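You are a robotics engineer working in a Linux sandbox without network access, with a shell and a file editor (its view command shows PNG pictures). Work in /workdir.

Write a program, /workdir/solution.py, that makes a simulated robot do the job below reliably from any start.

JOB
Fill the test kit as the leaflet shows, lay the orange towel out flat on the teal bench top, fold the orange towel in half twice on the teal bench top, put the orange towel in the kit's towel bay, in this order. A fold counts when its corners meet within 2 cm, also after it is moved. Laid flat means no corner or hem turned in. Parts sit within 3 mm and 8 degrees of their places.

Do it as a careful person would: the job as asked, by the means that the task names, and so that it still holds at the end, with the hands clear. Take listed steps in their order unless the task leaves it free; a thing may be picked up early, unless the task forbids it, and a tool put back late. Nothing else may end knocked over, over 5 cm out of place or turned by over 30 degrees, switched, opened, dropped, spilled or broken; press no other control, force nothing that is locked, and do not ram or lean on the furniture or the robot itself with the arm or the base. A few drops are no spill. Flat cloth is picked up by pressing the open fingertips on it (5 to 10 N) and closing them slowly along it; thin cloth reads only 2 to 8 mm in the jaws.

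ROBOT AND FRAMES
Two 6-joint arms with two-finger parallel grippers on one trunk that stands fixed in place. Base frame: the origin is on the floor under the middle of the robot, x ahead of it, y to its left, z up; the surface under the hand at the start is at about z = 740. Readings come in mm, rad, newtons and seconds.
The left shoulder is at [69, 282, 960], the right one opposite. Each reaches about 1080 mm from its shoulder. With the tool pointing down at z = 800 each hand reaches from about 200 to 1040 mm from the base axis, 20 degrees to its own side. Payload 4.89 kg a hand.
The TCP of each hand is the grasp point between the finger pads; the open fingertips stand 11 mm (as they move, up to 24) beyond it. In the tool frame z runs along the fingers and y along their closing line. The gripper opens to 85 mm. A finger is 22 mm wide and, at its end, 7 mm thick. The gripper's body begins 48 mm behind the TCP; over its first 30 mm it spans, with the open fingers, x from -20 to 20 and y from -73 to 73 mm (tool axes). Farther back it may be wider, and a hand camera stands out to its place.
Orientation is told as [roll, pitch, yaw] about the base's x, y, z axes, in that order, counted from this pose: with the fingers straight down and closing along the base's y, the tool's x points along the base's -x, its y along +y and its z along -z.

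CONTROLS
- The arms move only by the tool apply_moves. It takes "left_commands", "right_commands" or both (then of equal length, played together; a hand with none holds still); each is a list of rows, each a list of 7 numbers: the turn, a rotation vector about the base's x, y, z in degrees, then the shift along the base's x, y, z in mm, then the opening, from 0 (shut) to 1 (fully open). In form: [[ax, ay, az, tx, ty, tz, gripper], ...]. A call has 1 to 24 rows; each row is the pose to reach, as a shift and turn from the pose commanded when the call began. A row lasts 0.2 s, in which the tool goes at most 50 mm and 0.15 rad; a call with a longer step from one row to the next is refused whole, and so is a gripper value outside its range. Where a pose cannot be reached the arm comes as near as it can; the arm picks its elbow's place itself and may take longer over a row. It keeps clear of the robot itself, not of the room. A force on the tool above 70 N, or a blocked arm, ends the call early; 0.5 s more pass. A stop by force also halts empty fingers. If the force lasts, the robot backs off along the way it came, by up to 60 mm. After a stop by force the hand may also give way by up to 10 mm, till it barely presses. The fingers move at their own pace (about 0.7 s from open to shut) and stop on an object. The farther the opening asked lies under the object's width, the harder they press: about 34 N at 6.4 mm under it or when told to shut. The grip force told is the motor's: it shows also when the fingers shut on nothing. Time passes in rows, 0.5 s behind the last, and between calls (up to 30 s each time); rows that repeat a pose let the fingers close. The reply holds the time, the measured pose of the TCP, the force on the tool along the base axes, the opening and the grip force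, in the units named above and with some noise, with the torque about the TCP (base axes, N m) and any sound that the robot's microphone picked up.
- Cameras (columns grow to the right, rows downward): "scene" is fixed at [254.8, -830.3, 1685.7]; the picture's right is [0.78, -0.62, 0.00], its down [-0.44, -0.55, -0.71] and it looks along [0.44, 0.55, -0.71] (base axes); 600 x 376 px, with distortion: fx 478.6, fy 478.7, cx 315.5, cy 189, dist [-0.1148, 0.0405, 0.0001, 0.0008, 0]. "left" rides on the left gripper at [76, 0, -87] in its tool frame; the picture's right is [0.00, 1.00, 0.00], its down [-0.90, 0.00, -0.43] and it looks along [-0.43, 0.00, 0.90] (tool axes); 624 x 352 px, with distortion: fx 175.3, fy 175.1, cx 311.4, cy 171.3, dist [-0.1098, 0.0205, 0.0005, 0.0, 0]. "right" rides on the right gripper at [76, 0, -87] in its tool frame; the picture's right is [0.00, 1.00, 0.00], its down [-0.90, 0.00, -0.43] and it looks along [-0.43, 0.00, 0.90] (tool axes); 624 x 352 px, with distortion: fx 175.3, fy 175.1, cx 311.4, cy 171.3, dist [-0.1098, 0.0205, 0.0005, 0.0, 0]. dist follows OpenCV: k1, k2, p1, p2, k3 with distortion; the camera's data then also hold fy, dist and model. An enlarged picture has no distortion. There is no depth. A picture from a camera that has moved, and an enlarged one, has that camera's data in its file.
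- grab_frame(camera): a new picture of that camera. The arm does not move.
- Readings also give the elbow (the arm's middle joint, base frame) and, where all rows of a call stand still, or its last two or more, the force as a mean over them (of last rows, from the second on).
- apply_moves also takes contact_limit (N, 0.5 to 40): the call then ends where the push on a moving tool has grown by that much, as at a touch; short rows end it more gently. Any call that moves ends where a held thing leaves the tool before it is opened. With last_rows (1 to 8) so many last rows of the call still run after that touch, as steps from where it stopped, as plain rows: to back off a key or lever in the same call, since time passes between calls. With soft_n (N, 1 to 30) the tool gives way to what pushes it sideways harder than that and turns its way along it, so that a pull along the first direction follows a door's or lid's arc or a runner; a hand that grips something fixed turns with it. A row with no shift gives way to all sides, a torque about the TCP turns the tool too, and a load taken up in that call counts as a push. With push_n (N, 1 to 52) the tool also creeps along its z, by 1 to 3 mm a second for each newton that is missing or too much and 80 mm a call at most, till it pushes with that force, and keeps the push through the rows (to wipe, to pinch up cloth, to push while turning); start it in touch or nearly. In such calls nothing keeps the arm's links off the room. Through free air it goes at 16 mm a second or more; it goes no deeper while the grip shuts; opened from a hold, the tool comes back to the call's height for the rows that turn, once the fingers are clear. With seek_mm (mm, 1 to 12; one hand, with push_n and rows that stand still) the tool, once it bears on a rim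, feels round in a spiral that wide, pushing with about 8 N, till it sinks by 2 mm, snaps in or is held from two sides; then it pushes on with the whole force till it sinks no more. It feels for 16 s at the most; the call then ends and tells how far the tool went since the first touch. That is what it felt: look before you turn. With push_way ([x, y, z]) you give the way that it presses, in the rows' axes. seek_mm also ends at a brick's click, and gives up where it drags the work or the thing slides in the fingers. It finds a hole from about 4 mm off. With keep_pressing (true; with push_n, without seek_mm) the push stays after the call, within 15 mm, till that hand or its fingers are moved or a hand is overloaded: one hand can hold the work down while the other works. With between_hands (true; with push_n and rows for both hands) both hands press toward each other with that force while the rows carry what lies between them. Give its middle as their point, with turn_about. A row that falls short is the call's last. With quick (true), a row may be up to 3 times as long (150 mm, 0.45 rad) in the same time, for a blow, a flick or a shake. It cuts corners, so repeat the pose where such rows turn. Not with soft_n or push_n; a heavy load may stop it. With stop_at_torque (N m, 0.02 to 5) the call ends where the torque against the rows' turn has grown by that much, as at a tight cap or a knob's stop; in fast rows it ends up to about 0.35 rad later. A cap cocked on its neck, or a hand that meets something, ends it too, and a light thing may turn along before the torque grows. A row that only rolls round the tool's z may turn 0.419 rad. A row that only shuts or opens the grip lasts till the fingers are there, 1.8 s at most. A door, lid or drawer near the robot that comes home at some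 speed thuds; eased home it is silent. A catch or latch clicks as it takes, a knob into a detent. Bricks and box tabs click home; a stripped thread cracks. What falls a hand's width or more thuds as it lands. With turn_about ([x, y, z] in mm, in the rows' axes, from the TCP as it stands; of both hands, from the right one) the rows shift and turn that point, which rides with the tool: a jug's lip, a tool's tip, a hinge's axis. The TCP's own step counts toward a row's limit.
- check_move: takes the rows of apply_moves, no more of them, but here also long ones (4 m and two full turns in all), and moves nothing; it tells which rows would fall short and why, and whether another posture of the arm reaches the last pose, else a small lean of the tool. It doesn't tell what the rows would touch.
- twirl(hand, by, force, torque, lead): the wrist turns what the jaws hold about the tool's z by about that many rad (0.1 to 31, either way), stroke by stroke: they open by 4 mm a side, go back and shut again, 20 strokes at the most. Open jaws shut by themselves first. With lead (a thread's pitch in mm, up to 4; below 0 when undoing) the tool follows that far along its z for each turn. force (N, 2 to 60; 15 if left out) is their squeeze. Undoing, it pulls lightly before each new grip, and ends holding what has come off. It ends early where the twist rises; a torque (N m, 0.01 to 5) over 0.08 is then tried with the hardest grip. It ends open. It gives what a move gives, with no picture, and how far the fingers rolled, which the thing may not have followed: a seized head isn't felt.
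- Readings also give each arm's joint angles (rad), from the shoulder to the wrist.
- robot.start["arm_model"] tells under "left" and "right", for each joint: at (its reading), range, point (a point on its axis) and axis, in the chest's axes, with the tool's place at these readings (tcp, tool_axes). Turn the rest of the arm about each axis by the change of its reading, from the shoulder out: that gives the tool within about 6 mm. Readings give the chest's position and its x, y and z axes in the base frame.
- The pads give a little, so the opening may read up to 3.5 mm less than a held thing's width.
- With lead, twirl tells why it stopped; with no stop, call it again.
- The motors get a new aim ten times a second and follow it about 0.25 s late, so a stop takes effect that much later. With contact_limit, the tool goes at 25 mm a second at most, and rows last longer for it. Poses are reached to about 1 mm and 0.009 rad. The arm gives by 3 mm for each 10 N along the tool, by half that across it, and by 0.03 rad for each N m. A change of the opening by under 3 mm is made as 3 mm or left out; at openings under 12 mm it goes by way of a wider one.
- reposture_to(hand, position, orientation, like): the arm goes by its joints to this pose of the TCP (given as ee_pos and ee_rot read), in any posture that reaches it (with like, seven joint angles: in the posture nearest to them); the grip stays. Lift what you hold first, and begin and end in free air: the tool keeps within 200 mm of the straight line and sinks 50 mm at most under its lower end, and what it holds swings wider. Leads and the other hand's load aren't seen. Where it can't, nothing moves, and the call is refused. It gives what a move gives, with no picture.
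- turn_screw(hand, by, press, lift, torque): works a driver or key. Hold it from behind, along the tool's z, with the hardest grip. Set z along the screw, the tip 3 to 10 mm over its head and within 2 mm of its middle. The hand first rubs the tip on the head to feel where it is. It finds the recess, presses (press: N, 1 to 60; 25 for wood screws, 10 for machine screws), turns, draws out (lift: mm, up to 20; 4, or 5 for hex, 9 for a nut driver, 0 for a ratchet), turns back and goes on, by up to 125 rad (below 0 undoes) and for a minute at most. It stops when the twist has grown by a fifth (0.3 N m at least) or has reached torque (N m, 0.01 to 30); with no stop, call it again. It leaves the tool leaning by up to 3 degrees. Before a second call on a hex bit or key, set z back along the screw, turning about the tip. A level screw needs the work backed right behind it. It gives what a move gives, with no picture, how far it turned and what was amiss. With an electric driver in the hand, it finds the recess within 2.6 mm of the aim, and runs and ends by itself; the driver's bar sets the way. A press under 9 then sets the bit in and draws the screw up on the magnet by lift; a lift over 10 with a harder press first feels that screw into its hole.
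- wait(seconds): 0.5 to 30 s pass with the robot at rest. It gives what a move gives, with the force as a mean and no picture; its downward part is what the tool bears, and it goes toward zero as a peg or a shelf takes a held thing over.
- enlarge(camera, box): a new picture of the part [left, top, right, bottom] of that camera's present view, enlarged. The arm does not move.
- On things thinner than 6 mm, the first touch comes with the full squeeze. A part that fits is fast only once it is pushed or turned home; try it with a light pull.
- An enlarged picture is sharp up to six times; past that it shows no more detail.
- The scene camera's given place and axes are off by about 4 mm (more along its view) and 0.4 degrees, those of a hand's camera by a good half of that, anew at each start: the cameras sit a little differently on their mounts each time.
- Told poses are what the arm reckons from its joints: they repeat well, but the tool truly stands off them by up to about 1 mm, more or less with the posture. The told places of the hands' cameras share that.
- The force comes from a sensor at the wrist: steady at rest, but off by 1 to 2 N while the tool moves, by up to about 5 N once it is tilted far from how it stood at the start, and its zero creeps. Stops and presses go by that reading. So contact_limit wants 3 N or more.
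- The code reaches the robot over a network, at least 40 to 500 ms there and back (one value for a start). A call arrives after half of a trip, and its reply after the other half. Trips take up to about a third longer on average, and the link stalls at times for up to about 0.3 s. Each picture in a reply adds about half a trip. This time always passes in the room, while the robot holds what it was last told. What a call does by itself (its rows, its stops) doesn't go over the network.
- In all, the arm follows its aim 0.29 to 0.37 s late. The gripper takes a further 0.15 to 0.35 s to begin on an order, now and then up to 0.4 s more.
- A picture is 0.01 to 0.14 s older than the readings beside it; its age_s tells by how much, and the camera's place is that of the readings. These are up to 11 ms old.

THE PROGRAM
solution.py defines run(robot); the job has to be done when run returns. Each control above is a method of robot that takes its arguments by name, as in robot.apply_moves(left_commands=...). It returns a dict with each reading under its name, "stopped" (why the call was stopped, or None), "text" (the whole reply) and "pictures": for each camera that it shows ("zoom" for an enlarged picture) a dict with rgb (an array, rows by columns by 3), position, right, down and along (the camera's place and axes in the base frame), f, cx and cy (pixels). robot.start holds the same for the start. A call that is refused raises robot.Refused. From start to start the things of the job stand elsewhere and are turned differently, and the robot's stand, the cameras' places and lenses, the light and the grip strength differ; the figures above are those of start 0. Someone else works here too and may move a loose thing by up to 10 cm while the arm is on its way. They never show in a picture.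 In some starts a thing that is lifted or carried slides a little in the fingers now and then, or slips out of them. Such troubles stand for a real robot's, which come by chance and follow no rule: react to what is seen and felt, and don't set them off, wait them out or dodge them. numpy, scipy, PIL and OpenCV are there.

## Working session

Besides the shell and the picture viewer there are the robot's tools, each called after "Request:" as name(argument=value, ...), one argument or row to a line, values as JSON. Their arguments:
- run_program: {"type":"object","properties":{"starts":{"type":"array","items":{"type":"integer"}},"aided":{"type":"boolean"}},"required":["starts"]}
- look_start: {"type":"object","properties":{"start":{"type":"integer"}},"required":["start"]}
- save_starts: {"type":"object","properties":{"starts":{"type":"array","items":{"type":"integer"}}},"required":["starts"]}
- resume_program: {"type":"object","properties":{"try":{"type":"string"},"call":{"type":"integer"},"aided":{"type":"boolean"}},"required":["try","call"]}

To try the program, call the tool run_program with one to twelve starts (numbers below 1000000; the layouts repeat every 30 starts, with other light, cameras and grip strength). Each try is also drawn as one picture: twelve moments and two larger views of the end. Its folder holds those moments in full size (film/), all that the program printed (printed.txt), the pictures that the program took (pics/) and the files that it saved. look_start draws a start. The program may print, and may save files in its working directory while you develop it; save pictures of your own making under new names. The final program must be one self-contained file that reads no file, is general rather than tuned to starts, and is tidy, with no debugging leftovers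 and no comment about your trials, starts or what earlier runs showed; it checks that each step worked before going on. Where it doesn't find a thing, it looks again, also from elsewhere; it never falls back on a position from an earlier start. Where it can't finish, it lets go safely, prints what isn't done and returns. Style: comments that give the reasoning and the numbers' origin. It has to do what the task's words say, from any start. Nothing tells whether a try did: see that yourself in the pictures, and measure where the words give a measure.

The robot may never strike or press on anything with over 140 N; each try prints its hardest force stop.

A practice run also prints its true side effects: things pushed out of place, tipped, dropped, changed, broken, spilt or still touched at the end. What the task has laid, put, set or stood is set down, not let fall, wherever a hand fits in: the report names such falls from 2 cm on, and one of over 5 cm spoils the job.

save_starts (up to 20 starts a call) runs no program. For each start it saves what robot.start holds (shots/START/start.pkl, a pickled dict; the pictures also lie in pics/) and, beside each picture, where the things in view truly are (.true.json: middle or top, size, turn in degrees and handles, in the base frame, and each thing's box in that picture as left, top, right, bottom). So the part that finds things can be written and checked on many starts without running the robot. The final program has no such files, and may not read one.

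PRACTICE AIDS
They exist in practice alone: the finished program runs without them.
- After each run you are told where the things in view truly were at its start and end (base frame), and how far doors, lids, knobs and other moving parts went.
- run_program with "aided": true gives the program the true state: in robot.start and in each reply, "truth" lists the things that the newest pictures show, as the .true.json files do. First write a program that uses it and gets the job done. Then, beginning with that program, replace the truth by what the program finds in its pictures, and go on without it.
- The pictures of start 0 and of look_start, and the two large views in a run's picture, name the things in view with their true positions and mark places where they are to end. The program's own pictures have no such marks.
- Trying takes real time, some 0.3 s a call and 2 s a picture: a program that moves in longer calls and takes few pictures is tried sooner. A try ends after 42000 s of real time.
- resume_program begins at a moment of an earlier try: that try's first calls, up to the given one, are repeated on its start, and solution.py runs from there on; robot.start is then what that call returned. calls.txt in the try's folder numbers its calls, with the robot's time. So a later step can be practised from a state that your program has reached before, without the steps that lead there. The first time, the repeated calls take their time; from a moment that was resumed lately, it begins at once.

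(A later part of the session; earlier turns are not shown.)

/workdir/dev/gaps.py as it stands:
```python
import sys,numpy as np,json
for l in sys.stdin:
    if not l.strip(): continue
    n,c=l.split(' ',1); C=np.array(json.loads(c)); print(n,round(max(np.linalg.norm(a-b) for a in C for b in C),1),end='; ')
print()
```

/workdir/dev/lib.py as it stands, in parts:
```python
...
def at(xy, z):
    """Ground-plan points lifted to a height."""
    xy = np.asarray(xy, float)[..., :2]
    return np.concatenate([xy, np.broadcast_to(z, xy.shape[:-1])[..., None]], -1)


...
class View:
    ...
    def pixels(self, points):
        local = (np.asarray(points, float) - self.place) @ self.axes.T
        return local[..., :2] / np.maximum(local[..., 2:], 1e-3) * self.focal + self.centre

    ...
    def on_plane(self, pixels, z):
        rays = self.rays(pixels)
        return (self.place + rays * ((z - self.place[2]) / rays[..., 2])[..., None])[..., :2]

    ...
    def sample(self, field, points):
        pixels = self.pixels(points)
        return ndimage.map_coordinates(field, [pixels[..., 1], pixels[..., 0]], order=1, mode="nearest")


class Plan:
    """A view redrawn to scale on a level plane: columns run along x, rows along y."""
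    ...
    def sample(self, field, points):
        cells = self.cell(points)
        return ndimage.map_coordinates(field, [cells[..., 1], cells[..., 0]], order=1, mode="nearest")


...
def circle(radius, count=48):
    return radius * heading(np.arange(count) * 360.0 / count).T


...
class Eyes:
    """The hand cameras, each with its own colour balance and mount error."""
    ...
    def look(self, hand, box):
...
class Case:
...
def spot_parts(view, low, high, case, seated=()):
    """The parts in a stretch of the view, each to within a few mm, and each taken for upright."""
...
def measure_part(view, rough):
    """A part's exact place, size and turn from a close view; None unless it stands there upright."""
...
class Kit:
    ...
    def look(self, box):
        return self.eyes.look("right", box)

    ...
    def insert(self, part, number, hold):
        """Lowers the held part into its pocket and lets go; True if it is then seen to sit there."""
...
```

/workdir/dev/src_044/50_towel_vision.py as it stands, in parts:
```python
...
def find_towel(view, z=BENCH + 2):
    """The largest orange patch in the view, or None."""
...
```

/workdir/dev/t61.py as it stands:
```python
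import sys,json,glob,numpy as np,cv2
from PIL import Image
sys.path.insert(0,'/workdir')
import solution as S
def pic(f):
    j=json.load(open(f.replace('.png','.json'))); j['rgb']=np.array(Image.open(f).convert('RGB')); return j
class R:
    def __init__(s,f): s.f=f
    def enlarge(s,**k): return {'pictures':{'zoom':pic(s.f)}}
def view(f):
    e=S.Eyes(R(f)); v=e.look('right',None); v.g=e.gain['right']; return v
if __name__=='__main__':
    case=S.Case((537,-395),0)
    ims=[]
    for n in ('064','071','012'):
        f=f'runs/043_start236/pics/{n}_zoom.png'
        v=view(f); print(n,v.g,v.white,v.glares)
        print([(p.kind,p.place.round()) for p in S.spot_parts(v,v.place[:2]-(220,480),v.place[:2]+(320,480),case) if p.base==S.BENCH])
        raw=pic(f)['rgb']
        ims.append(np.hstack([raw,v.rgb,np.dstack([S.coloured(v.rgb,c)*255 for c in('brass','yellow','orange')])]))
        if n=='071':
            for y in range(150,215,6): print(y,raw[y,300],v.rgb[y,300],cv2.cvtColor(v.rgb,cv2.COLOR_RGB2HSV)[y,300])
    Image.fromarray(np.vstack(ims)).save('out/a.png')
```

```bash
cd /workdir; cmp solution.py dev/solution_044.py && echo same; python3 dev/gaps.py <<'E'
236 [[597.0, -319.0, 746.0], [596.0, -324.0, 745.0], [600.0, -324.0, 752.0], [599.0, -319.0, 747.0]]
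1059 [[606.0, -312.0, 745.0], [601.0, -324.0, 753.0], [604.0, -313.0, 749.0], [603.0, -312.0, 747.0]]
248 [[604.0, -273.0, 752.0], [600.0, -279.0, 745.0], [598.0, -275.0, 747.0], [603.0, -269.0, 748.0]]
249 [[598.0, -321.0, 747.0], [597.0, -327.0, 746.0], [602.0, -319.0, 745.0], [598.0, -329.0, 752.0]]
250 [[604.0, -265.0, 747.0], [601.0, -268.0, 747.0], [605.0, -268.0, 745.0], [604.0, -273.0, 752.0]]
251 [[453.0, -324.0, 745.0], [450.0, -332.0, 750.0], [448.0, -321.0, 748.0], [449.0, -322.0, 746.0]]
252 [[554.0, -375.0, 745.0], [548.0, -379.0, 753.0], [547.0, -371.0, 753.0], [551.0, -372.0, 749.0]]
253 [[504.0, -315.0, 749.0], [506.0, -328.0, 762.0], [508.0, -317.0, 745.0], [506.0, -317.0, 746.0]]
254 [[603.0, -217.0, 747.0], [595.0, -223.0, 747.0], [606.0, -224.0, 745.0], [601.0, -221.0, 751.0]]
255 [[600.0, -367.0, 748.0], [598.0, -370.0, 747.0], [599.0, -368.0, 745.0], [603.0, -374.0, 752.0]]
256 [[554.0, -323.0, 745.0], [553.0, -331.0, 758.0], [550.0, -321.0, 748.0], [553.0, -322.0, 747.0]]
257 [[603.0, -224.0, 745.0], [603.0, -230.0, 745.0], [602.0, -234.0, 769.0], [608.0, -227.0, 747.0]]
E
cat src/60_towel.py
```

```text
same
236 8.4; 1059 15.3; 248 10.9; 249 12.8; 250 9.4; 251 11.4; 252 11.4; 253 20.3; 254 11.2; 255 10.0; 256 15.3; 257 26.0; 


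# ---------------------------------------------------------------- spreading and folding the towel

TIPS_DOWN = BENCH + tip_length(0)   # the TCP's height when the shut fingertips touch the bench
# A pinch raises a ridge only with 45 mm of cloth or more between the fingers; by a hem, 12 mm of it stay outside.
HEM_INSET, HEM_PINCH, WIDE_PINCH = 37.5, 50.0, 64.0
LENGTHWISE = -90.0                  # the towel is trailed along the bench's long side
# A pinch from above catches only the top layer or two, so the folded towel is taken by an edge that juts out over
# the bench's left side: far enough for a finger to get under it, not so far that it hangs down. The conveyor
# beside the bench leaves room for a lean of 48 degrees.
OVERHANG, EDGE_LEAN = 31.0, 45.0
TWO_SHEETS, FOUR_SHEETS = 1.5, 3.1  # the jaws read 2.3 to 2.9 mm on two sheets and 3.3 to 5.1 mm on four


def nearer_hand(place):
    return max(HANDS, key=lambda h: spare_reach(h, at(place, 900)))


class Hold:
    """One or two pinches on a line of the towel. turn is the direction across that line, in which they close."""

    def __init__(self, places, turn, openings, twists=None):
        self.places, self.turn, self.openings = places, turn, openings
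        self.twists = twists or {h: 0.0 for h in places}
        self.hands = list(places)
        self.middle = np.mean(list(places.values()), axis=0)
        self.span = 2 * np.linalg.norm(places[self.hands[0]] - self.middle)
        # The cameras point along the line toward the right hand's end, which is away from the leaflet. Between
        # close hands there is no room for the left one.
        self.wrists = {h: -90 if h == "left" and 0 < self.span < 150 else 90 for h in places}

    def room(self):
        return min(spare_reach(h, at(p, TIPS_DOWN + 120)) for h, p in self.places.items())

    def pose(self, hand, point, height, turn, twist=0.0, lean=0.0):
        """A hand's goal with its fingertips that high over a point, leaning toward the direction turn."""
        # check_move gave these least spans for upright hands; each degree of outward lean wins 10 mm.
        least = np.interp(turn, [-115, -90, -60, -20, 40, 90], [280, 230, 170, 105, 105, 180])
        splay = max(least - self.span, 0) / 10 if len(self.hands) == 2 else 0.0
        axes = (tilted(turn, lean) @ tilted(turn + 90 * SIDES[hand], splay)
                @ facing(min(turn + self.wrists[hand] + twist, most_yaw(hand, point))))
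        return at(point, BENCH + height) - axes[:, 2] * tip_length(0), axes

    def poses(self, middle, height, turn, lean=0.0, opening=None):
        return {h: (*self.pose(h, middle + SIDES[h] * self.span / 2 * heading(turn + 90), height, turn, lean=lean),
                    opening) for h in self.hands}


class Towel:
    """Both hands spread and fold the towel; the left one stows it."""

    def __init__(self, arms, eyes, kit):
        self.arms, self.eyes, self.kit = arms, eyes, kit
        self.front = self.left_edge = None
        self.last_seen = kit.case.origin + (50, 565)
        self.leading = np.zeros(2)      # the way in which the towel was last trailed
        self.chance = np.random.default_rng(0)

    def lane(self):
        """The two ends of the stretch along which the towel is trailed: beside the case, before the leaflet."""
        x, y = self.front + 182, max(self.kit.case.origin[1] + 186, -130)
        while spare_reach("left", (x + 135, y, TIPS_DOWN + 290)) < 12 and y < 0:
            y += 5
        return np.array([x, y]), np.array([x, y + 370])

    def parked(self, hand, beside):
        side = SIDES[hand]
        return np.array([450, side * max(side * beside + 330, 330), 1050])

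    def travel(self, goals):
        """Takes both hands to their goals over the things on the bench. They change places along x only while
        they are well apart along y, or the forearms would cross."""
        def apart(places):
            shift = max(280 - (places["left"][1] - places["right"][1]), 0) / 2
            return {h: places[h] + (0, SIDES[h] * shift, 0) for h in HANDS}

        for _ in range(2):
            raised = {h: self.arms.above(h, 850) for h in HANDS}
            legs = [{h: (place, None, None) for h, place in places.items()} for places in (raised, apart(raised))]
            legs += [{h: (place, *goals[h][1:]) for h, place in apart({h: goals[h][0] for h in HANDS}).items()}, goals]
            stopped = self.follow(legs)
            if not stopped or self.arms.position("left")[1] > self.arms.position("right")[1] + 200:
                break
            # A hand that is caught under the other forearm cannot rise, but each is free to go to its own side.
            for h in HANDS:
                self.arms.move(**{h: (self.arms.aim[h][0] + (0, 100 * SIDES[h], 0), None, None)})
        return stopped

    def look_from(self, post, hand, yaw=0.0, box=WIDE):
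        goals = {h: (self.parked(h, post[1]), facing(), FULL_OPENING) for h in HANDS}
        self.travel({**goals, hand: (post, facing(yaw), FULL_OPENING)})
        return self.eyes.look(hand, box)

    def measure_bench(self):
        """Finds the bench's front left corner. Seen from two places and from opposite wrist angles it also gives away
        the shift of the left camera on its mount, which would count twice in the second fold."""
        def errors(q):
            for view in views:
                view.remount(np.array([*q[2:], 0, 0, 0]))
            return np.concatenate([view.on_plane(pixel, BENCH) - q[:2] for view, pixel in zip(views, pixels)])

        for x, y, z in ((70, 760, 1130), (0, 860, 1220), (0, 640, 1220)):
            corner = find_bench_corner(self.look_from(at(self.kit.case.origin + (x, y), z), "left"))
            if corner is None:
                continue
            views = []
            for offset, yaw in (((200, -45), -90), ((45, -45), -90), ((45, -45), 90)):
                self.arms.move(left=(at(corner + offset + CAMERA_ARM * heading(yaw), 900), facing(yaw), None))
                views.append(self.eyes.look("left", WIDE))
            corners = [find_bench_corner(view) for view in views]
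            if all(c is not None and np.linalg.norm(c - corner) < 20 for c in corners):
                pixels = [view.pixels(at(c, BENCH)) for view, c in zip(views, corners)]
                fit = least_squares(errors, [*corner, 0, 0, 0]).x
                self.front, self.left_edge, *self.eyes.mount["left"][:3] = fit
                return
        raise Unfinished("the bench's edges are not to be seen")

    def observe(self, z=BENCH + 2):
        """The towel's outline, from where it was last seen or else from all along the bench."""
        posts = [self.last_seen] + [np.array([self.front + 230, self.left_edge - y]) for y in (520, 200, 880)]
        shape = None
        for _ in range(6):
            post = at(posts.pop(0) + (15, 0), 1080)
            shape = find_towel(self.look_from(post, "right" if spare_reach("right", post) > 20 else "left"), z) or shape
            if shape is not None:
                self.last_seen = shape.middle
                posts.insert(0, shape.middle)
            if not posts or shape is not None and shape.whole:
                break
        if shape is None:
            raise Unfinished("the towel is not to be seen")
        return shape

    def on_top(self, place):
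        """Whether both fingers of a pinch there come down on the bench."""
        return place[0] > self.front + 42 and place[1] < self.left_edge - 42

    def follow(self, stations, **settings):
        return self.arms.move(**{h: [station[h] for station in stations] for h in stations[0]}, **settings)

    def hover(self, hold):
        goals = {h: (*hold.pose(h, p, 90, hold.turn, hold.twists[h]), hold.openings[h]) for h, p in hold.places.items()}
        for h in set(HANDS) - set(goals):
            goals[h] = (self.parked(h, hold.middle[1] + 120 * SIDES[h]), facing(), None)
        return not self.travel(goals)

    def holding(self, hands):
        return all(self.arms.width(h) > 0.5 for h in hands)

    def pinch(self, hold, raised=False):
        """Pinches up a ridge with each hand; a hand that comes up empty tries again, wider. Cloth that is raised
        above the bench is felt for first."""
        def goal(hand, height, opening):
            return (*hold.pose(hand, hold.places[hand], height, hold.turn, hold.twists[hand]), opening)

        if not self.hover(hold):
            return False
        hands, thickness = hold.hands, 2.0
        if raised:
            hand, opening = hands[0], hold.openings[hands[0]]
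            self.arms.move(step=5, options={"contact_limit": 3}, **{hand: goal(hand, 0, opening)})
            thickness = self.arms.position(hand)[2] - tip_length(opening) - BENCH
        for wider in (0, 12, 22):
            openings = {h: min(hold.openings[h] + wider, FULL_OPENING - 1) for h in hands}
            heights = {h: thickness + 5 + tip_length(openings[h]) - tip_length(0) for h in hands}
            if wider:
                self.arms.grip(**openings)
            self.arms.move(**{h: goal(h, heights[h], openings[h]) for h in hands})
            parts = np.linspace(0, 1, int(max(openings.values()) / 7) + 2)
            self.arms.move(options={"push_n": 8},
                           **{h: [goal(h, heights[h], openings[h] * (1 - part)) for part in parts] for h in hands})
            self.arms.move(step=12, **{h: goal(h, thickness + 18, 0) for h in hands})
            hands = [h for h in hold.hands if not self.holding([h])]
            if not hands:
                return True
        self.let_go(hold.hands, WIDE_PINCH)
        return False

    def let_go(self, hands, opening):
        self.arms.grip(**{h: opening for h in hands})
        self.lift_off(hands)

    def lift_off(self, hands):
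        self.arms.move(step=25, **{h: (self.arms.above(h, TIPS_DOWN + 75), None, None) for h in hands})

    def smooth_out(self, hold, place, turn, way, height, drag=0.0, opening=WIDE_PINCH):
        """Opens the fingers while they press: the rear one stays and pins the cloth, the front one wipes it out."""
        ahead = way * heading(turn)
        self.follow([hold.poses(place + (drag * min(k, 1) + width / 2) * ahead, height, turn, opening=width)
                     for k, width in enumerate([0, *np.linspace(0, opening, 6)])], options={"push_n": 6})
        self.lift_off(hold.hands)

    def set_down(self, hold, end, way):
        """Lands the flap that hangs out of the fingers so that it points ahead, and wipes the ridge flat."""
        ahead = self.leading = way * heading(LENGTHWISE)
        low = 3 + max(self.arms.width(h) for h in hold.hands) / 2
        # Going back on the last stretch keeps the flap from being tucked under.
        back = end - 18 * ahead
        self.follow([hold.poses(end, low + 24, LENGTHWISE), hold.poses(back, low, LENGTHWISE)], step=15)
        self.smooth_out(hold, back, LENGTHWISE, way, low, drag=22)

    # ------------------------------------------------------------ laying it flat

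    def seat_at(self, shape, tip, inward):
        """Place, closing direction and opening for pinching the towel by a tip, closing roughly along inward."""
        if tip.square:
            across, along = sorted(tip.sides, key=lambda side: -side @ inward)
            return tip.place + across * HEM_INSET + along * 15, angle_of(across), HEM_PINCH
        return shape.seat(tip.place, inward, 20), angle_of(inward), WIDE_PINCH

    def hold_for(self, shape, edge):
        """The way for the two hands to take an edge by its ends, or None."""
        for tips in (edge.tips, edge.tips[::-1]):
            seats = {h: self.seat_at(shape, tip, -edge.outward) for h, tip in zip(HANDS, tips)}
            turn = wrapped(angle_of(seats["left"][0] - seats["right"][0]) - 90)
            hold = Hold({h: s[0] for h, s in seats.items()}, turn, {h: s[2] for h, s in seats.items()},
                        {h: wrapped(s[1] - turn, 180) for h, s in seats.items()})
            # Far to the left the right hand has little room to cross under the left forearm.
            least = -118 if hold.places["right"][1] < 180 else -104
            within_reach = least < turn <= least + 180 and hold.room() > 10 and hold.span > 150
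            if within_reach and all(map(self.on_top, hold.places.values())):
                return hold
        return None

    def spread(self, hold, outward):
        """Lifts an edge, draws it taut and trails the towel down behind it."""
        if not self.pinch(hold):
            return
        way = np.sign(outward @ heading(hold.turn))
        start, end = self.lane()[::-int(way)]
        middle = (start + end) / 2
        hold.span = min(hold.span - 8, SIDE)
        stopped = self.follow([hold.poses(hold.middle + (middle - hold.middle) * (0.2 + 0.8 * part),
                                          130 + 170 * min(1.5 * part, 1), hold.turn + (LENGTHWISE - hold.turn) * part)
                               for part in (0, 0.33, 0.67, 1)], step=40)
        if not stopped and hold.span < SIDE - 10:
            stations = []
            for hold.span in np.arange(hold.span + 8, SIDE + 1, 8):
                stations.append(hold.poses(middle, 300, LENGTHWISE))
            self.follow(stations, options={"contact_limit": 3})
            left, right = (self.arms.position(h) + self.arms.axes(h)[:, 2] * tip_length(0) for h in HANDS)
            hold.span = np.linalg.norm(left - right) - 5
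        self.follow([hold.poses(start + part * (end - start), z, LENGTHWISE) for part, z in ((0, 285), (0.96, 38))],
                    step=35)
        self.set_down(hold, end, way)
        self.last_seen = end - 0.2 * (end - start)

    def drag(self, place, closing, opening, raised=False):
        """Lifts the towel by one pinch and trails it out to its length, within reach of both hands."""
        hand = nearer_hand(place)
        hold = Hold({hand: place}, wrapped(closing + 90, 180) - 90, {hand: opening})
        if not self.pinch(hold, raised):
            return
        way = SIDES[hand]
        start, end = self.lane()[::-int(way)]
        other = "right" if hand == "left" else "left"
        self.arms.move(**{hand: (at(place, TIPS_DOWN + (300 if raised else 220)), None, None),
                          other: (self.parked(other, end[1]), None, None)})
        self.follow([hold.poses(start + part * (end - start), z, LENGTHWISE)
                     for part, z in ((-0.1 if hand == "left" else 0, 340), (0.96, 38))], step=40)
        self.set_down(hold, end, way)
        self.last_seen = end - 0.35 * (end - start)

    def raised_from(self, quad, k):
        """How far in from a corner the cloth bends up off the bench; 0 if that corner lies low enough. From over the
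        towel's middle a raised tip seems to lie farther out by half its height, and from outside as much farther in."""
< truncated lines 271-323 >
...):
            self.follow([hold.poses(place, 5, hold.turn)])
            self.smooth_out(hold, place, hold.turn, np.sign(outward @ heading(hold.turn)), 5,
                            opening=min(inset + 14, FULL_OPENING))

    def improve(self, shape, idle, turn_over=False):
        """Takes the likeliest hem. The longer nothing has improved, the more is left to chance. Trailed the other
        way, the towel comes to lie on its other face."""
        choices = []
        for edge in shape.edges():
            hold = self.hold_for(shape, edge) if edge.length > 170 else None
            if hold is None:
                continue
            cost = 0.8 * max(290 - edge.length, 0) + 4 * max(edge.length - 305, 0) + 1.5 * edge.bulge + 0.3 * edge.dent
            cost += sum(35 * (not tip.square) + 20 * (not tip.real) for tip in edge.tips)
            cost += sum(min(300 * shape.roughness(p, hold.turn + hold.twists[h]), 50) for h, p in hold.places.items())
            # What trailed has hung free and is likely to be a hem; the edge that led was bunched in the fingers.
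            cost += 30 * edge.outward @ self.leading + self.chance.uniform(0, 50 * idle)
            choices.append((cost, hold, -edge.outward if turn_over else edge.outward))
        if choices:
            self.spread(*min(choices, key=lambda choice: choice[0])[1:])
            return
        seats = [(60 * tip.square + self.chance.uniform(0, 50 * idle) + np.linalg.norm(tip.place - shape.middle),
                  self.seat_at(shape, tip, unit(shape.middle - tip.place))) for tip in shape.tips]
        seats = [(merit, seat) for merit, seat in seats if self.on_top(seat[0])] + [(0, (shape.middle, 0, WIDE_PINCH))]
        self.drag(*max(seats, key=lambda seat: seat[0])[1])

    def lay_flat(self):
        """Works on the towel until its outline is a full square, and returns that."""
        best, idle, wipes = 0.0, 0, 0
        for attempt in range(20):
            shape = self.observe()
            quad = Quad(shape)
            # Wrinkles leave a corner up to 7 mm short of where its hems meet; one that is turned in stays 13 mm short.
            blunt = quad.blunt.max()
            # Smooth cloth covers 94 to 97 % of the taut square. A ripple is put up with only if it keeps coming back.
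            smooth = shape.share > (0.938 if attempt < 8 else 0.92)
            nearly = shape.share > 0.9 and quad.lengths.min() > 0.92 * SIDE and quad.lengths.max() < 1.05 * SIDE
            if smooth and quad.measures(SIDE, SIDE, 4) and (blunt < 5 or wipes):
                quad, wipes = self.level_corners(quad), 0
                if quad:
                    return quad
            elif nearly and 5 <= blunt < 45 and wipes < (2 if blunt < 11 else 1):
                wipes += 1
                for k in np.flatnonzero(quad.blunt >= max(5, blunt / 2)):
                    self.wipe_corner(quad, k)
            elif nearly and 11 <= blunt < 45:
                # A corner that wiping does not open is underneath, and too light to fall open when it hangs.
                self.improve(shape, 0, turn_over=True)
                quad, wipes = Quad(self.observe()), 0
                k = (quad.blunt * ((quad.corners - self.last_seen) @ self.leading < 0)).argmax()
                if 11 <= quad.blunt[k] < 45:
                    self.wipe_corner(quad, k)
            elif self.kit.case.covers(shape.middle, 20):
                self.drag(shape.seat(self.kit.case.point(BAY_MIDDLE), heading(0), 35), 0, WIDE_PINCH, raised=True)
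            else:
                idle = 0 if shape.share > best + 0.03 else min(idle + 1, 3)
                best, wipes = max(best, shape.share), 0
                self.improve(shape, idle)
        raise Unfinished("the towel does not lie flat")

    # ------------------------------------------------------------ folding and stowing

    def first_fold(self, quad):
        """Lifts the towel by its midline, so that it hangs doubled, and trails it down toward the robot."""
        k = quad.side_toward(90)
        left, right = quad.middles[k], quad.middles[k - 2]
        along = unit(left - right)
        hold = Hold({"left": left - 16 * along, "right": right + 16 * along}, wrapped(angle_of(along) - 90),
                    {h: HEM_PINCH for h in HANDS})
        if not self.pinch(hold):
            return False
        depth = SIDE / 2 - HEM_PINCH / 2
        # Beside the leaflet, and not so near the trunk or so far to the left that the right arm runs out of room.
        start = np.array([max(self.front + 335, 615), min(self.left_edge - 220, 370)])
        while spare_reach("right", at(start - (0, hold.span / 2), TIPS_DOWN + depth + 35)) < 15:
            start[1] -= 5
        self.follow([hold.poses(hold.middle, depth + 35, hold.turn), hold.poses(start, depth + 35, 0)], step=25)
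        landing = ((0, depth + 18), (125, depth - 20), (225, 25), (260, 8))
        self.follow([hold.poses(start - (x, 0), z, 0) for x, z in landing], step=30)
        # The ridge stands up between the fingers; going on with them half open lays it over into the crease.
        self.arms.grip(left=26, right=26)
        self.follow([hold.poses(start - (x, 0), z, 0) for x, z in ((300, 10), (320, 78))], step=20)
        self.last_seen = start - (200, 0)
        return True

    def slide(self, quad, length, facing_now, overhang):
        """Draws the folded towel under the lightly pressing fingertips till the side that now faces that direction
        overhangs the left edge. The layers cling to each other better than to the bench, so they move as one."""
        k = quad.side_toward(facing_now)
        middle, turn = quad.axis(k)
        turn, behind = wrapped(turn), SIDE / 4 - 8
        place = middle + ((quad.middles[k - 2] - middle) @ heading(turn) + length - behind) * heading(turn)
        end = np.array([place[0], self.left_edge + overhang - behind])
        touch = BENCH + tip_length(FULL_OPENING)
        if self.travel({"left": (at(place, 850), facing(turn), FULL_OPENING),
                        "right": (self.parked("right", place[1]), facing(), None)}):
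            return False
        self.arms.move(left=(at(place, touch + 10), None, None))
        self.arms.move(left=(at(place, touch - 4), None, None), step=2, options={"contact_limit": 3})
        # The turn is finished before a corner can swing out over the edge.
        for goal in (np.maximum(place, end - (0, 80)), end):
            self.arms.move(left=(at(goal, self.arms.position("left")[2]), facing(90), None), step=12,
                           options={"push_n": 3})
        self.lift_off(["left"])
        self.last_seen = middle + end - place
        return np.linalg.norm(self.arms.position("left")[:2] - end) < 10

    def jaw(self, point, height, lean, opening, turn):
        """A goal for the left hand, leaning toward turn, with the tip of its lower finger that high over a point."""
        axes = tilted(turn, lean) @ facing(turn - 90)
        across = axes[:, 1] * np.sign(axes[2, 1])
        return at(point, BENCH + height) + across * opening / 2 - axes[:, 2] * tip_length(opening), axes, opening

    def take_edge(self, quad, aside, thickness):
        """Takes all layers by the overhanging side, that far ahead of its middle: the lower finger comes up under
        them, then the upper one shuts. Returns the fingertips' place and the outward direction, or None if the jaws
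        hold less than that thickness."""
        middle, turn = quad.axis(quad.side_toward(90))
        outward = heading(turn)
        brink = middle + aside * heading(turn - 90)
        brink = brink + (self.left_edge - brink[1]) / outward[1] * outward

        def stations(*path):
            return [self.jaw(brink + out * outward, z, EDGE_LEAN, opening, turn) for out, z, opening in path]

        if self.travel({"left": stations((48, 70, 84))[0], "right": (self.parked("right", brink[1]), facing(), None)}):
            return None
        self.arms.move(left=stations((48, -15, 84)), step=30)
        self.arms.move(left=stations((35, -32, 84), (6, -32, 84)), step=20, options={"contact_limit": 8})
        # The hem sticks to the pad, so the finger swings outward as it rises, to keep the cloth straight.
        self.arms.move(left=stations((14, -20, 76), (15, -10, 64), (11, 8, 50)), step=8)
        self.arms.move(left=stations(*[(11, 8, opening) for opening in (38, 26, 14, 0)]))
        self.arms.grip(left=0)
        if self.arms.width("left") > thickness:
            return brink + 11 * outward, turn
        self.arms.move(left=stations((20, 8, 40), (55, 25, 40), (55, 80, 40)), step=15)
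        return None

    def pick_up(self, quad, facing_now, overhang, aside, thickness):
        """Slides the folded towel to the edge and takes it there; a grip that misses a layer is tried again with more
        overhang. Returns the outline, the fingertips' place and the outward direction, or None."""
        length = quad.length_toward(facing_now)
        for more in (0, 3, 7, 11):
            if not self.slide(quad, length, facing_now, overhang + more):
                return None
            quad, facing_now = Quad(self.observe()), 90
            if not quad.measures(max(length, SIDE / 2), SIDE / 2, 14):
                return None
            # The end that juts out droops and looks short, so the overhang is told from the other end.
            if abs(quad.middles[:, 1].min() + length - self.left_edge - overhang - more) < 9:
                taken = self.take_edge(quad, aside, thickness)
                if taken:
                    return (quad, *taken)
                quad = Quad(self.observe())
        return None

    def second_fold(self, quad):
        """Turns the overhanging end of the strip over onto its other end, as one turns a page."""
        # The corners are on the long side away from the robot, so the grip is a little to that side.
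        aside, length = 12.0, quad.length_toward(90)
        taken = self.pick_up(quad, 90, OVERHANG, aside, TWO_SHEETS)
        if not taken:
            return False
        quad, seat, turn = taken
        outward = heading(turn)
        reach = (seat - quad.corners[quad.corner_toward(turn - 135)]) @ outward
        far = seat - reach * outward

        def stations(*path):
            return [self.jaw(far + s * outward, z, lean, opening, turn) for s, z, lean, opening in path]

        self.arms.move(left=stations((240, 58, 35, 0), (160, 118, 0.1, 0)), step=20)
        # The lying half may have slid meanwhile; from up here its end is in plain view.
        shape = find_towel(self.eyes.look("left", [162, 40, 462, 250]), BENCH + 3)
        if shape is not None:
            along, across = turned(shape.outline - far, -turn).T
            end = along[(np.abs(along) < 25) & (np.abs(across + 35) < 18)]
            flanks = across[np.abs(along - 35) < 12]
            if len(end) > 25 and len(flanks) > 30 and abs(np.ptp(flanks) - SIDE / 2) < 15:
                far = far + turned((np.median(end), (flanks.min() + flanks.max()) / 2 - aside), turn)
        # The hem falls beyond the fingertips by as much as it stands in the jaws, less 4 mm that the lying half is
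        # pushed on. Stowing will work the top layers back by 4 mm and sideways by 3, which is allowed for here.
        bite = np.clip(length - (seat - far) @ outward, 14, 28)
        end, far = bite - 4 - 4, far + 3 * heading(turn + 90)
        self.arms.move(left=stations((end + 80, 100, -25, 0), (end + 30, 55, -38, 0), (end, 12, -38, 0)), step=20)
        self.arms.move(left=stations(*[(end, 12, -38, opening) for opening in (14, 24, 34)]))
        self.arms.move(left=stations((end - 35, 12, -38, 34), (end - 50, 82, -38, 34)), step=12)
        self.last_seen = far + SIDE / 4 * outward
        return True

    def stow(self, quad):
        """Carries the stack by its free edges, which keeps the layers together, and trails it down into the bay."""
        self.kit.locate_case()
        aside = -15.0
        # The stack is stiffer than the strip, and its shortest layer needs a good hold too.
        taken = self.pick_up(quad, -90, OVERHANG + 3, aside, FOUR_SHEETS)
        if not taken:
            return False
        _, seat, turn = taken
        bay, along = self.kit.case.point(BAY_MIDDLE + (aside, 0)), 90 + self.kit.case.yaw

        def station(s, z, lean, opening=0.0):
            return self.jaw(bay + s * heading(along), BAY_FLOOR - BENCH + z, lean, opening, along)

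        # Where the bay is at the end of the arm's reach, the hand leans flatter, then lands short and pushes on.
        for short, flatter in [(max(extra - 9, 0), min(extra, 9)) for extra in range(0, 45, 3)]:
            if spare_reach("left", *station(short - 48, 120, EDGE_LEAN + flatter)[:2]) > 5:
                break
        lifting = [self.jaw(seat - s * heading(turn), z, EDGE_LEAN, 0, turn)
                   for s, z in ((35, 60), (90, 125), (110, 185))]
        self.arms.move(left=lifting, right=[(self.parked("right", bay[1]), None, None)] * len(lifting), step=30)
        self.arms.move(left=station(short, 181, EDGE_LEAN + flatter), step=35)
        # The hanging crease touches down near the bay's far wall; the hand then draws back as it sinks.
        landing = ((short - 45, 165, 45 + flatter), (short - 48, 120, 45 + flatter), (short, 82, 45),
                   (short + 36, 42, 42), (short / 2 + 52, 17, 35), (52, 16, 35))
        self.arms.move(left=[station(*stop) for stop in landing], step=16)
        self.arms.move(left=[station(52, 16, 35, opening) for opening in (14, 26, 36)])
        self.arms.move(left=[station(84, 26, 35, 36), station(105, 96, 35, 36)], step=12)
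        self.last_seen = bay
        return True

    def is_stowed(self):
        shape = self.observe(BAY_FLOOR + 9)
        self.kit.inspect()
        inside = np.abs(self.kit.case.local(shape.outline) - BAY_MIDDLE) < BAY_SIZE / 2 + 3
        # A lower layer that has buckled shows only as a dent in a side. A layer that is 15 mm short would, with the
        # stack's thickness, use up the 2 cm within which the corners must meet.
        quad = Quad(shape)
        return (bool(inside.all()) and quad.is_folded(SIDE / 2, 8) and quad.ragged < 6
                and not quad.is_staggered(quad.corner_toward(135), 15))

    def put_away(self):
        """A fold that has not come out neat is shaken out and made anew."""
        self.measure_bench()
        for _ in range(4):
            if not self.first_fold(self.lay_flat()):
                continue
            quad = Quad(self.observe())
            if not (quad.is_folded(SIDE, 10) and self.second_fold(quad)):
                continue
            quad = Quad(self.observe())
            neat = quad.is_folded(SIDE / 2, 8) and not quad.is_staggered(quad.corner_toward(-45), 18)
            if neat and self.stow(quad) and self.is_stowed():
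                return
        raise Unfinished("the towel is not folded neatly and stowed")
```

View /workdir/runs/047_start257/film.png

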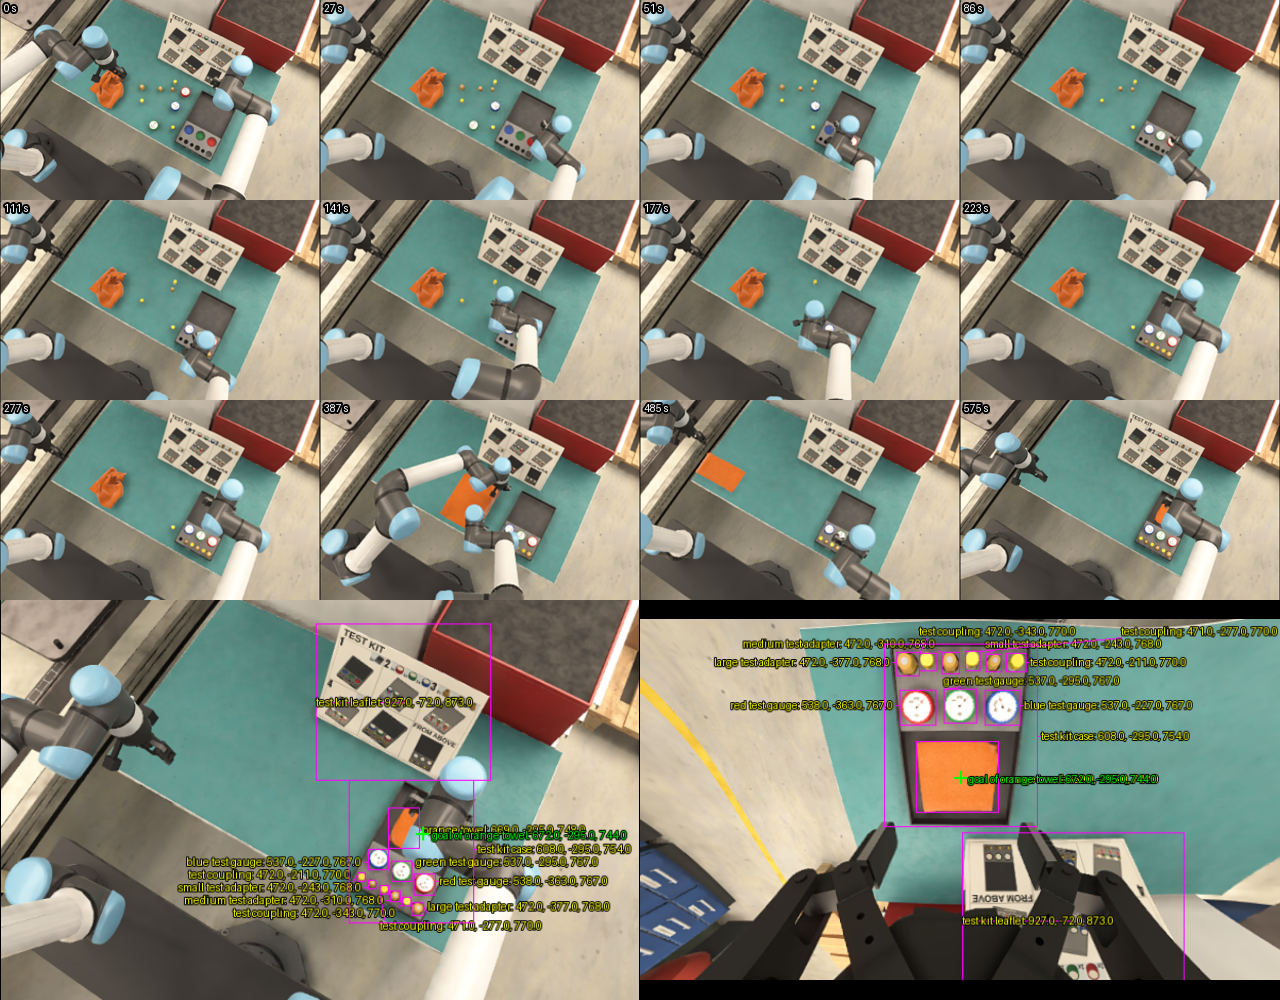

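```bash
cd /workdir; cat > dev/t67.py <<'E'
import sys,glob; sys.path.insert(0,'/workdir'); sys.path.insert(0,'/workdir/dev')
from t61 import *
def tint(view,place,z):
    redness = view.rgb[..., 0] - view.rgb[..., 1:].mean(-1)
    spokes = S.at(place + S.circle(1.0, 180)[:, None] * np.arange(4, 15)[:, None], z)
    t=S.ndimage.gaussian_filter1d(view.sample(redness, spokes).mean(1), 1.5, mode="wrap"); return t
ims=[]
for run,kind,pl in(('047_start236','green',(629,-215)),('047_start257','blue',(618,-99)),('047_start255','green',(625,-132)),('047_start257','red',(719,-109))):
    e=S.Eyes(None)
    for f in sorted(glob.glob(f'runs/{run}/pics/*zoom.png'))[:16]:
        e.robot=R(f); v=e.look('right',None); x,y,z=v.place
        if 925<z<940 and np.linalg.norm(v.on_plane([312,190],770)-pl)<25:
            a=min(S.spot_parts(v,np.array(pl)-130,np.array(pl)+130,S.Case((0,0),0)),key=lambda p:np.linalg.norm(p.place-pl))
            m=S.measure_part(v,a); t=tint(v,m.place,769)
            print(run,f[-12:-9],kind,m.turn,2*t.argmax(),round(t.max()-np.median(t),1),e.gain['right'].round(2))
            c=v.pixels(S.at(m.place,769)).astype(int); raw=pic(f)['rgb']
            ims.append(np.vstack([cv2.resize(im[c[1]-75:c[1]+75,c[0]-75:c[0]+75],(400,400)) for im in(raw,v.rgb)]))
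Image.fromarray(np.hstack(ims)).save('out/a.png')
E
python3 dev/t67.py
python3 - <<'E'
import sys,glob; sys.path.insert(0,'/workdir'); sys.path.insert(0,'/workdir/dev')
from t61 import *
rows=[]
for run in('047_start257','047_start253','047_start256','047_start250'):
    fs=sorted(glob.glob(f'runs/{run}/pics/*zoom.png'))[-13:]; row=[]; e=S.Eyes(None)
    for f in fs:
        e.robot=R(f); v=e.look('right',None); t=S.find_towel(v)
        if t is None or not t.whole or t.share>0.6: continue
        P=S.Plan(v,t.middle-110,t.middle+110,748,0.7) if t.share<0.35 else S.Plan(v,t.middle-165,t.middle+165,744,1.05)
        row.append(cv2.resize(P.rgb,(310,310)))
    row=(row[-6:]+[np.zeros((310,310,3),np.uint8)]*6)[:6]; rows.append(np.hstack(row))
Image.fromarray(np.vstack(rows)).save('out/b.png')
E
sed -n '/def raised_from/,/def wipe_corner/p' src/60_towel.py; sed -n '/def inner_edges/,/^def find_towel/p' src/50_towel_vision.py
```

```text
047_start236 032 green None 32 3.4 [0.7  0.88 1.02]
047_start257 044 blue None 202 3.4 [0.65 0.74 0.79]
047_start255 029 green 16.0 16 33.9 [1.07 1.1  1.1 ]
047_start255 042 green 14.0 14 44.7 [1.2  1.25 1.25]
047_start257 014 red 174.0 174 5.9 [0.72 0.82 0.88]
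    def raised_from(self, quad, k):
        """How far in from a corner the cloth bends up off the bench; 0 if that corner lies low enough. From over the
        towel's middle a raised tip seems to lie farther out by half its height, and from outside as much farther in."""
        corner, outward = quad.corners[k], quad.diagonals[k]
        hand, post = nearer_hand(corner), at(corner + (100 - CAMERA_ARM) * outward, 825)
        close = find_towel(self.look_from(post, hand, min(angle_of(-outward), most_yaw(hand, post)), CORNER))
        from_above, from_outside = (((corner - s.outline) @ outward).min() for s in (quad.shape, close or quad.shape))
        # The half nearer the robot lands on its face in the first fold, which tucks even a small raised tip under.
        return from_outside if from_outside - from_above > (8.5 if outward[0] < 0 else 15) else 0.0

    def unbend_corner(self, quad, k, bend):
        """Cloth that has been creased keeps about 55 degrees of it, and loses them only when bent as far the other
        way. So the raised tip is held upright while the corner is peeled back and brought down behind it."""
        # The crease has to stay just outside of the jaws. A long one is stiffer and needs the sharper bend.
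        inset, height, low, lean = (max(bend, 25), 3.2, 6, 15) if bend > 17 else (14, 2, 10, 0)
        outward = quad.diagonals[k]
        place = quad.corners[k] - inset * outward
        hand = nearer_hand(place)
        hold = Hold({hand: place}, wrapped(angle_of(outward) + 90, 180) - 90, {hand: 46.0})

        def stations(*path):
            return [hold.poses(place - s * outward, z, hold.turn, tilt * np.sign(outward @ heading(hold.turn)), opening)
                    for s, z, tilt, opening in path]

        if not self.hover(hold):
            return
        self.follow(stations(*[(0, height, 0, opening) for opening in (46, 34, 22, 10, 0)]))
        self.arms.grip(**{hand: 0})
        if self.holding([hand]):
            self.follow(stations((35, 55, 0, 0), (110, 70, 0, 0), (150, 40, 0, 0), (150, low, 0, 0),
                                 (150, low, lean, 0)), step=20)
            self.follow(stations((150, 40, 0, 0), (110, 70, 0, 0), (25, 50, 0, 0)), step=20)
        self.let_go([hand], 60)

    def level_corners(self, quad):
        """Unbends the corners that stand up. Returns the new outline, or None if it is a full square no longer."""
        for direction in map(angle_of, quad.diagonals):
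            for _ in range(2):
                k = quad.corner_toward(direction)
                bend = self.raised_from(quad, k)
                if not bend:
                    break
                self.unbend_corner(quad, k, bend)
                quad = Quad(self.observe())
                if not quad.measures(SIDE, SIDE, 7):
                    return None
        return quad

    def wipe_corner(self, quad, k):
    def inner_edges(self, depth):
        """The places, one for each square mm, where a hem or sharp crease shows that deep inside the outline."""
        deep = cv2.distanceTransform(self.mask, cv2.DIST_L2, 5) * self.plan.grain > depth
        return self.plan.point(np.argwhere(deep & (self.contrast > 0.022))[:, ::-1])

    def hem_end(self, corner, way):
        """The farthest place, going one way from a corner, up to which the outline may be a single smooth hem."""
        free = min((way * (tip.index - corner.index) - 1) % len(self.outline) for tip in self.tips)
        for length in range(min(free - 15, 280), 175, -10):
            direction = fit_line(self.along(corner.index, way * np.arange(length - 40, length)))[1]
            place, inward = self.along(corner.index, way * length), turned(direction, -90 * way)
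            if self.roughness(place - 15 * direction + 37 * inward, angle_of(inward)) < 0.04:
                return Tip(place, [-direction, inward], 0.0, corner.index + way * length, real=False)
        return None

    def edges(self):
        pairs = [(a, b) for a in self.tips for b in self.tips if a is not b]
        pairs += [(tip, self.hem_end(tip, way))[::way] for tip in self.tips if tip.square for way in (1, -1)]
        return [Edge(self, a, b) for a, b in pairs if a and b]

    def seat(self, point, closing, reach, breadth=10.0):
        """The place nearest to the point where a strip that long and broad each way lies on the cloth."""
        size = int(np.hypot(reach, breadth) / self.plan.grain) + 1
        offsets = np.stack(np.meshgrid(*[np.arange(-size, size + 1) * self.plan.grain] * 2), -1)
        footprint = (np.abs(offsets @ closing) <= reach) & (np.abs(cross(offsets, closing)) <= breadth)
        places = self.plan.point(np.argwhere(cv2.erode(self.mask, footprint.astype(np.uint8)))[:, ::-1])
        return places[np.linalg.norm(places - point, axis=1).argmin()] if len(places) else self.middle


class Quad:
    """The four straight sides that fit a shape best. Side k runs clockwise from corner k to corner k + 1."""

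    def __init__(self, shape):
        self.shape = shape
        turn = cv2.minAreaRect(shape.outline.astype(np.float32))[2]
        ends = [(shape.outline @ heading(turn + 45 - 90 * k)).argmax() for k in range(5)]
        paths = [shape.along(a, np.arange(max((b - a) % len(shape.outline), 20))) for a, b in zip(ends, ends[1:])]
        lines = [fit_line(path[len(path) // 7:-(len(path) // 7)]) for path in paths]
        self.corners = np.array([meet(lines[k - 1], lines[k]) for k in range(4)])
        self.middles = (self.corners + np.roll(self.corners, -1, 0)) / 2
        self.lengths = np.linalg.norm(self.corners - np.roll(self.corners, -1, 0), axis=1)
        self.outward = np.array([turned(direction, 90) for _, direction in lines])
        self.diagonals = np.array([unit(self.outward[k - 1] + self.outward[k]) for k in range(4)])
        # How far the cloth stays short of each corner, and how far any side leaves its line.
        self.blunt = np.array([np.linalg.norm(shape.outline - corner, axis=1).min() for corner in self.corners])
        self.ragged = max(np.abs(cross(path[12:-12] - point, direction)).max(initial=0)
                          for path, (point, direction) in zip(paths, lines))

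    def side_toward(self, direction):
        return int((self.outward @ heading(direction)).argmax())

    def length_toward(self, direction):
        k = self.side_toward(direction)
        return (self.lengths[k - 1] + self.lengths[k - 3]) / 2

    def axis(self, k):
        """A point on the middle line that runs toward side k, and its direction, told from the two flanks alone."""
        return (self.middles[k - 1] + self.middles[k - 3]) / 2, angle_of(self.outward[k - 1] - self.outward[k - 3]) - 90

    def measures(self, length, breadth, slack):
        """Whether it is a neat rectangle of that size. Laid-out cloth is up to 4 % shorter than taut cloth."""
        wanted = np.roll([length, breadth] * 2, self.lengths[:2].argmax())
        return (np.all(self.lengths > 0.96 * wanted - slack) and np.all(self.lengths < wanted + 3 + slack)
                and max(self.ragged, self.blunt.max()) < 4 + slack)

    def is_folded(self, length, slack):
        """Whether it is the towel folded to half its width and that length, with no flap lying on top."""
        return self.measures(length, SIDE / 2, slack) and len(self.shape.inner_edges(20)) < 80

    def corner_toward(self, direction):
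        return int((self.corners @ heading(direction)).argmax())

    def is_staggered(self, k, depth):
        """Whether a layer is turned back at a corner, or ends more than that short of it."""
        return (np.linalg.norm(self.shape.inner_edges(depth) - self.corners[k], axis=1) < 55).sum() > 10


def find_towel(view, z=BENCH + 2):
```

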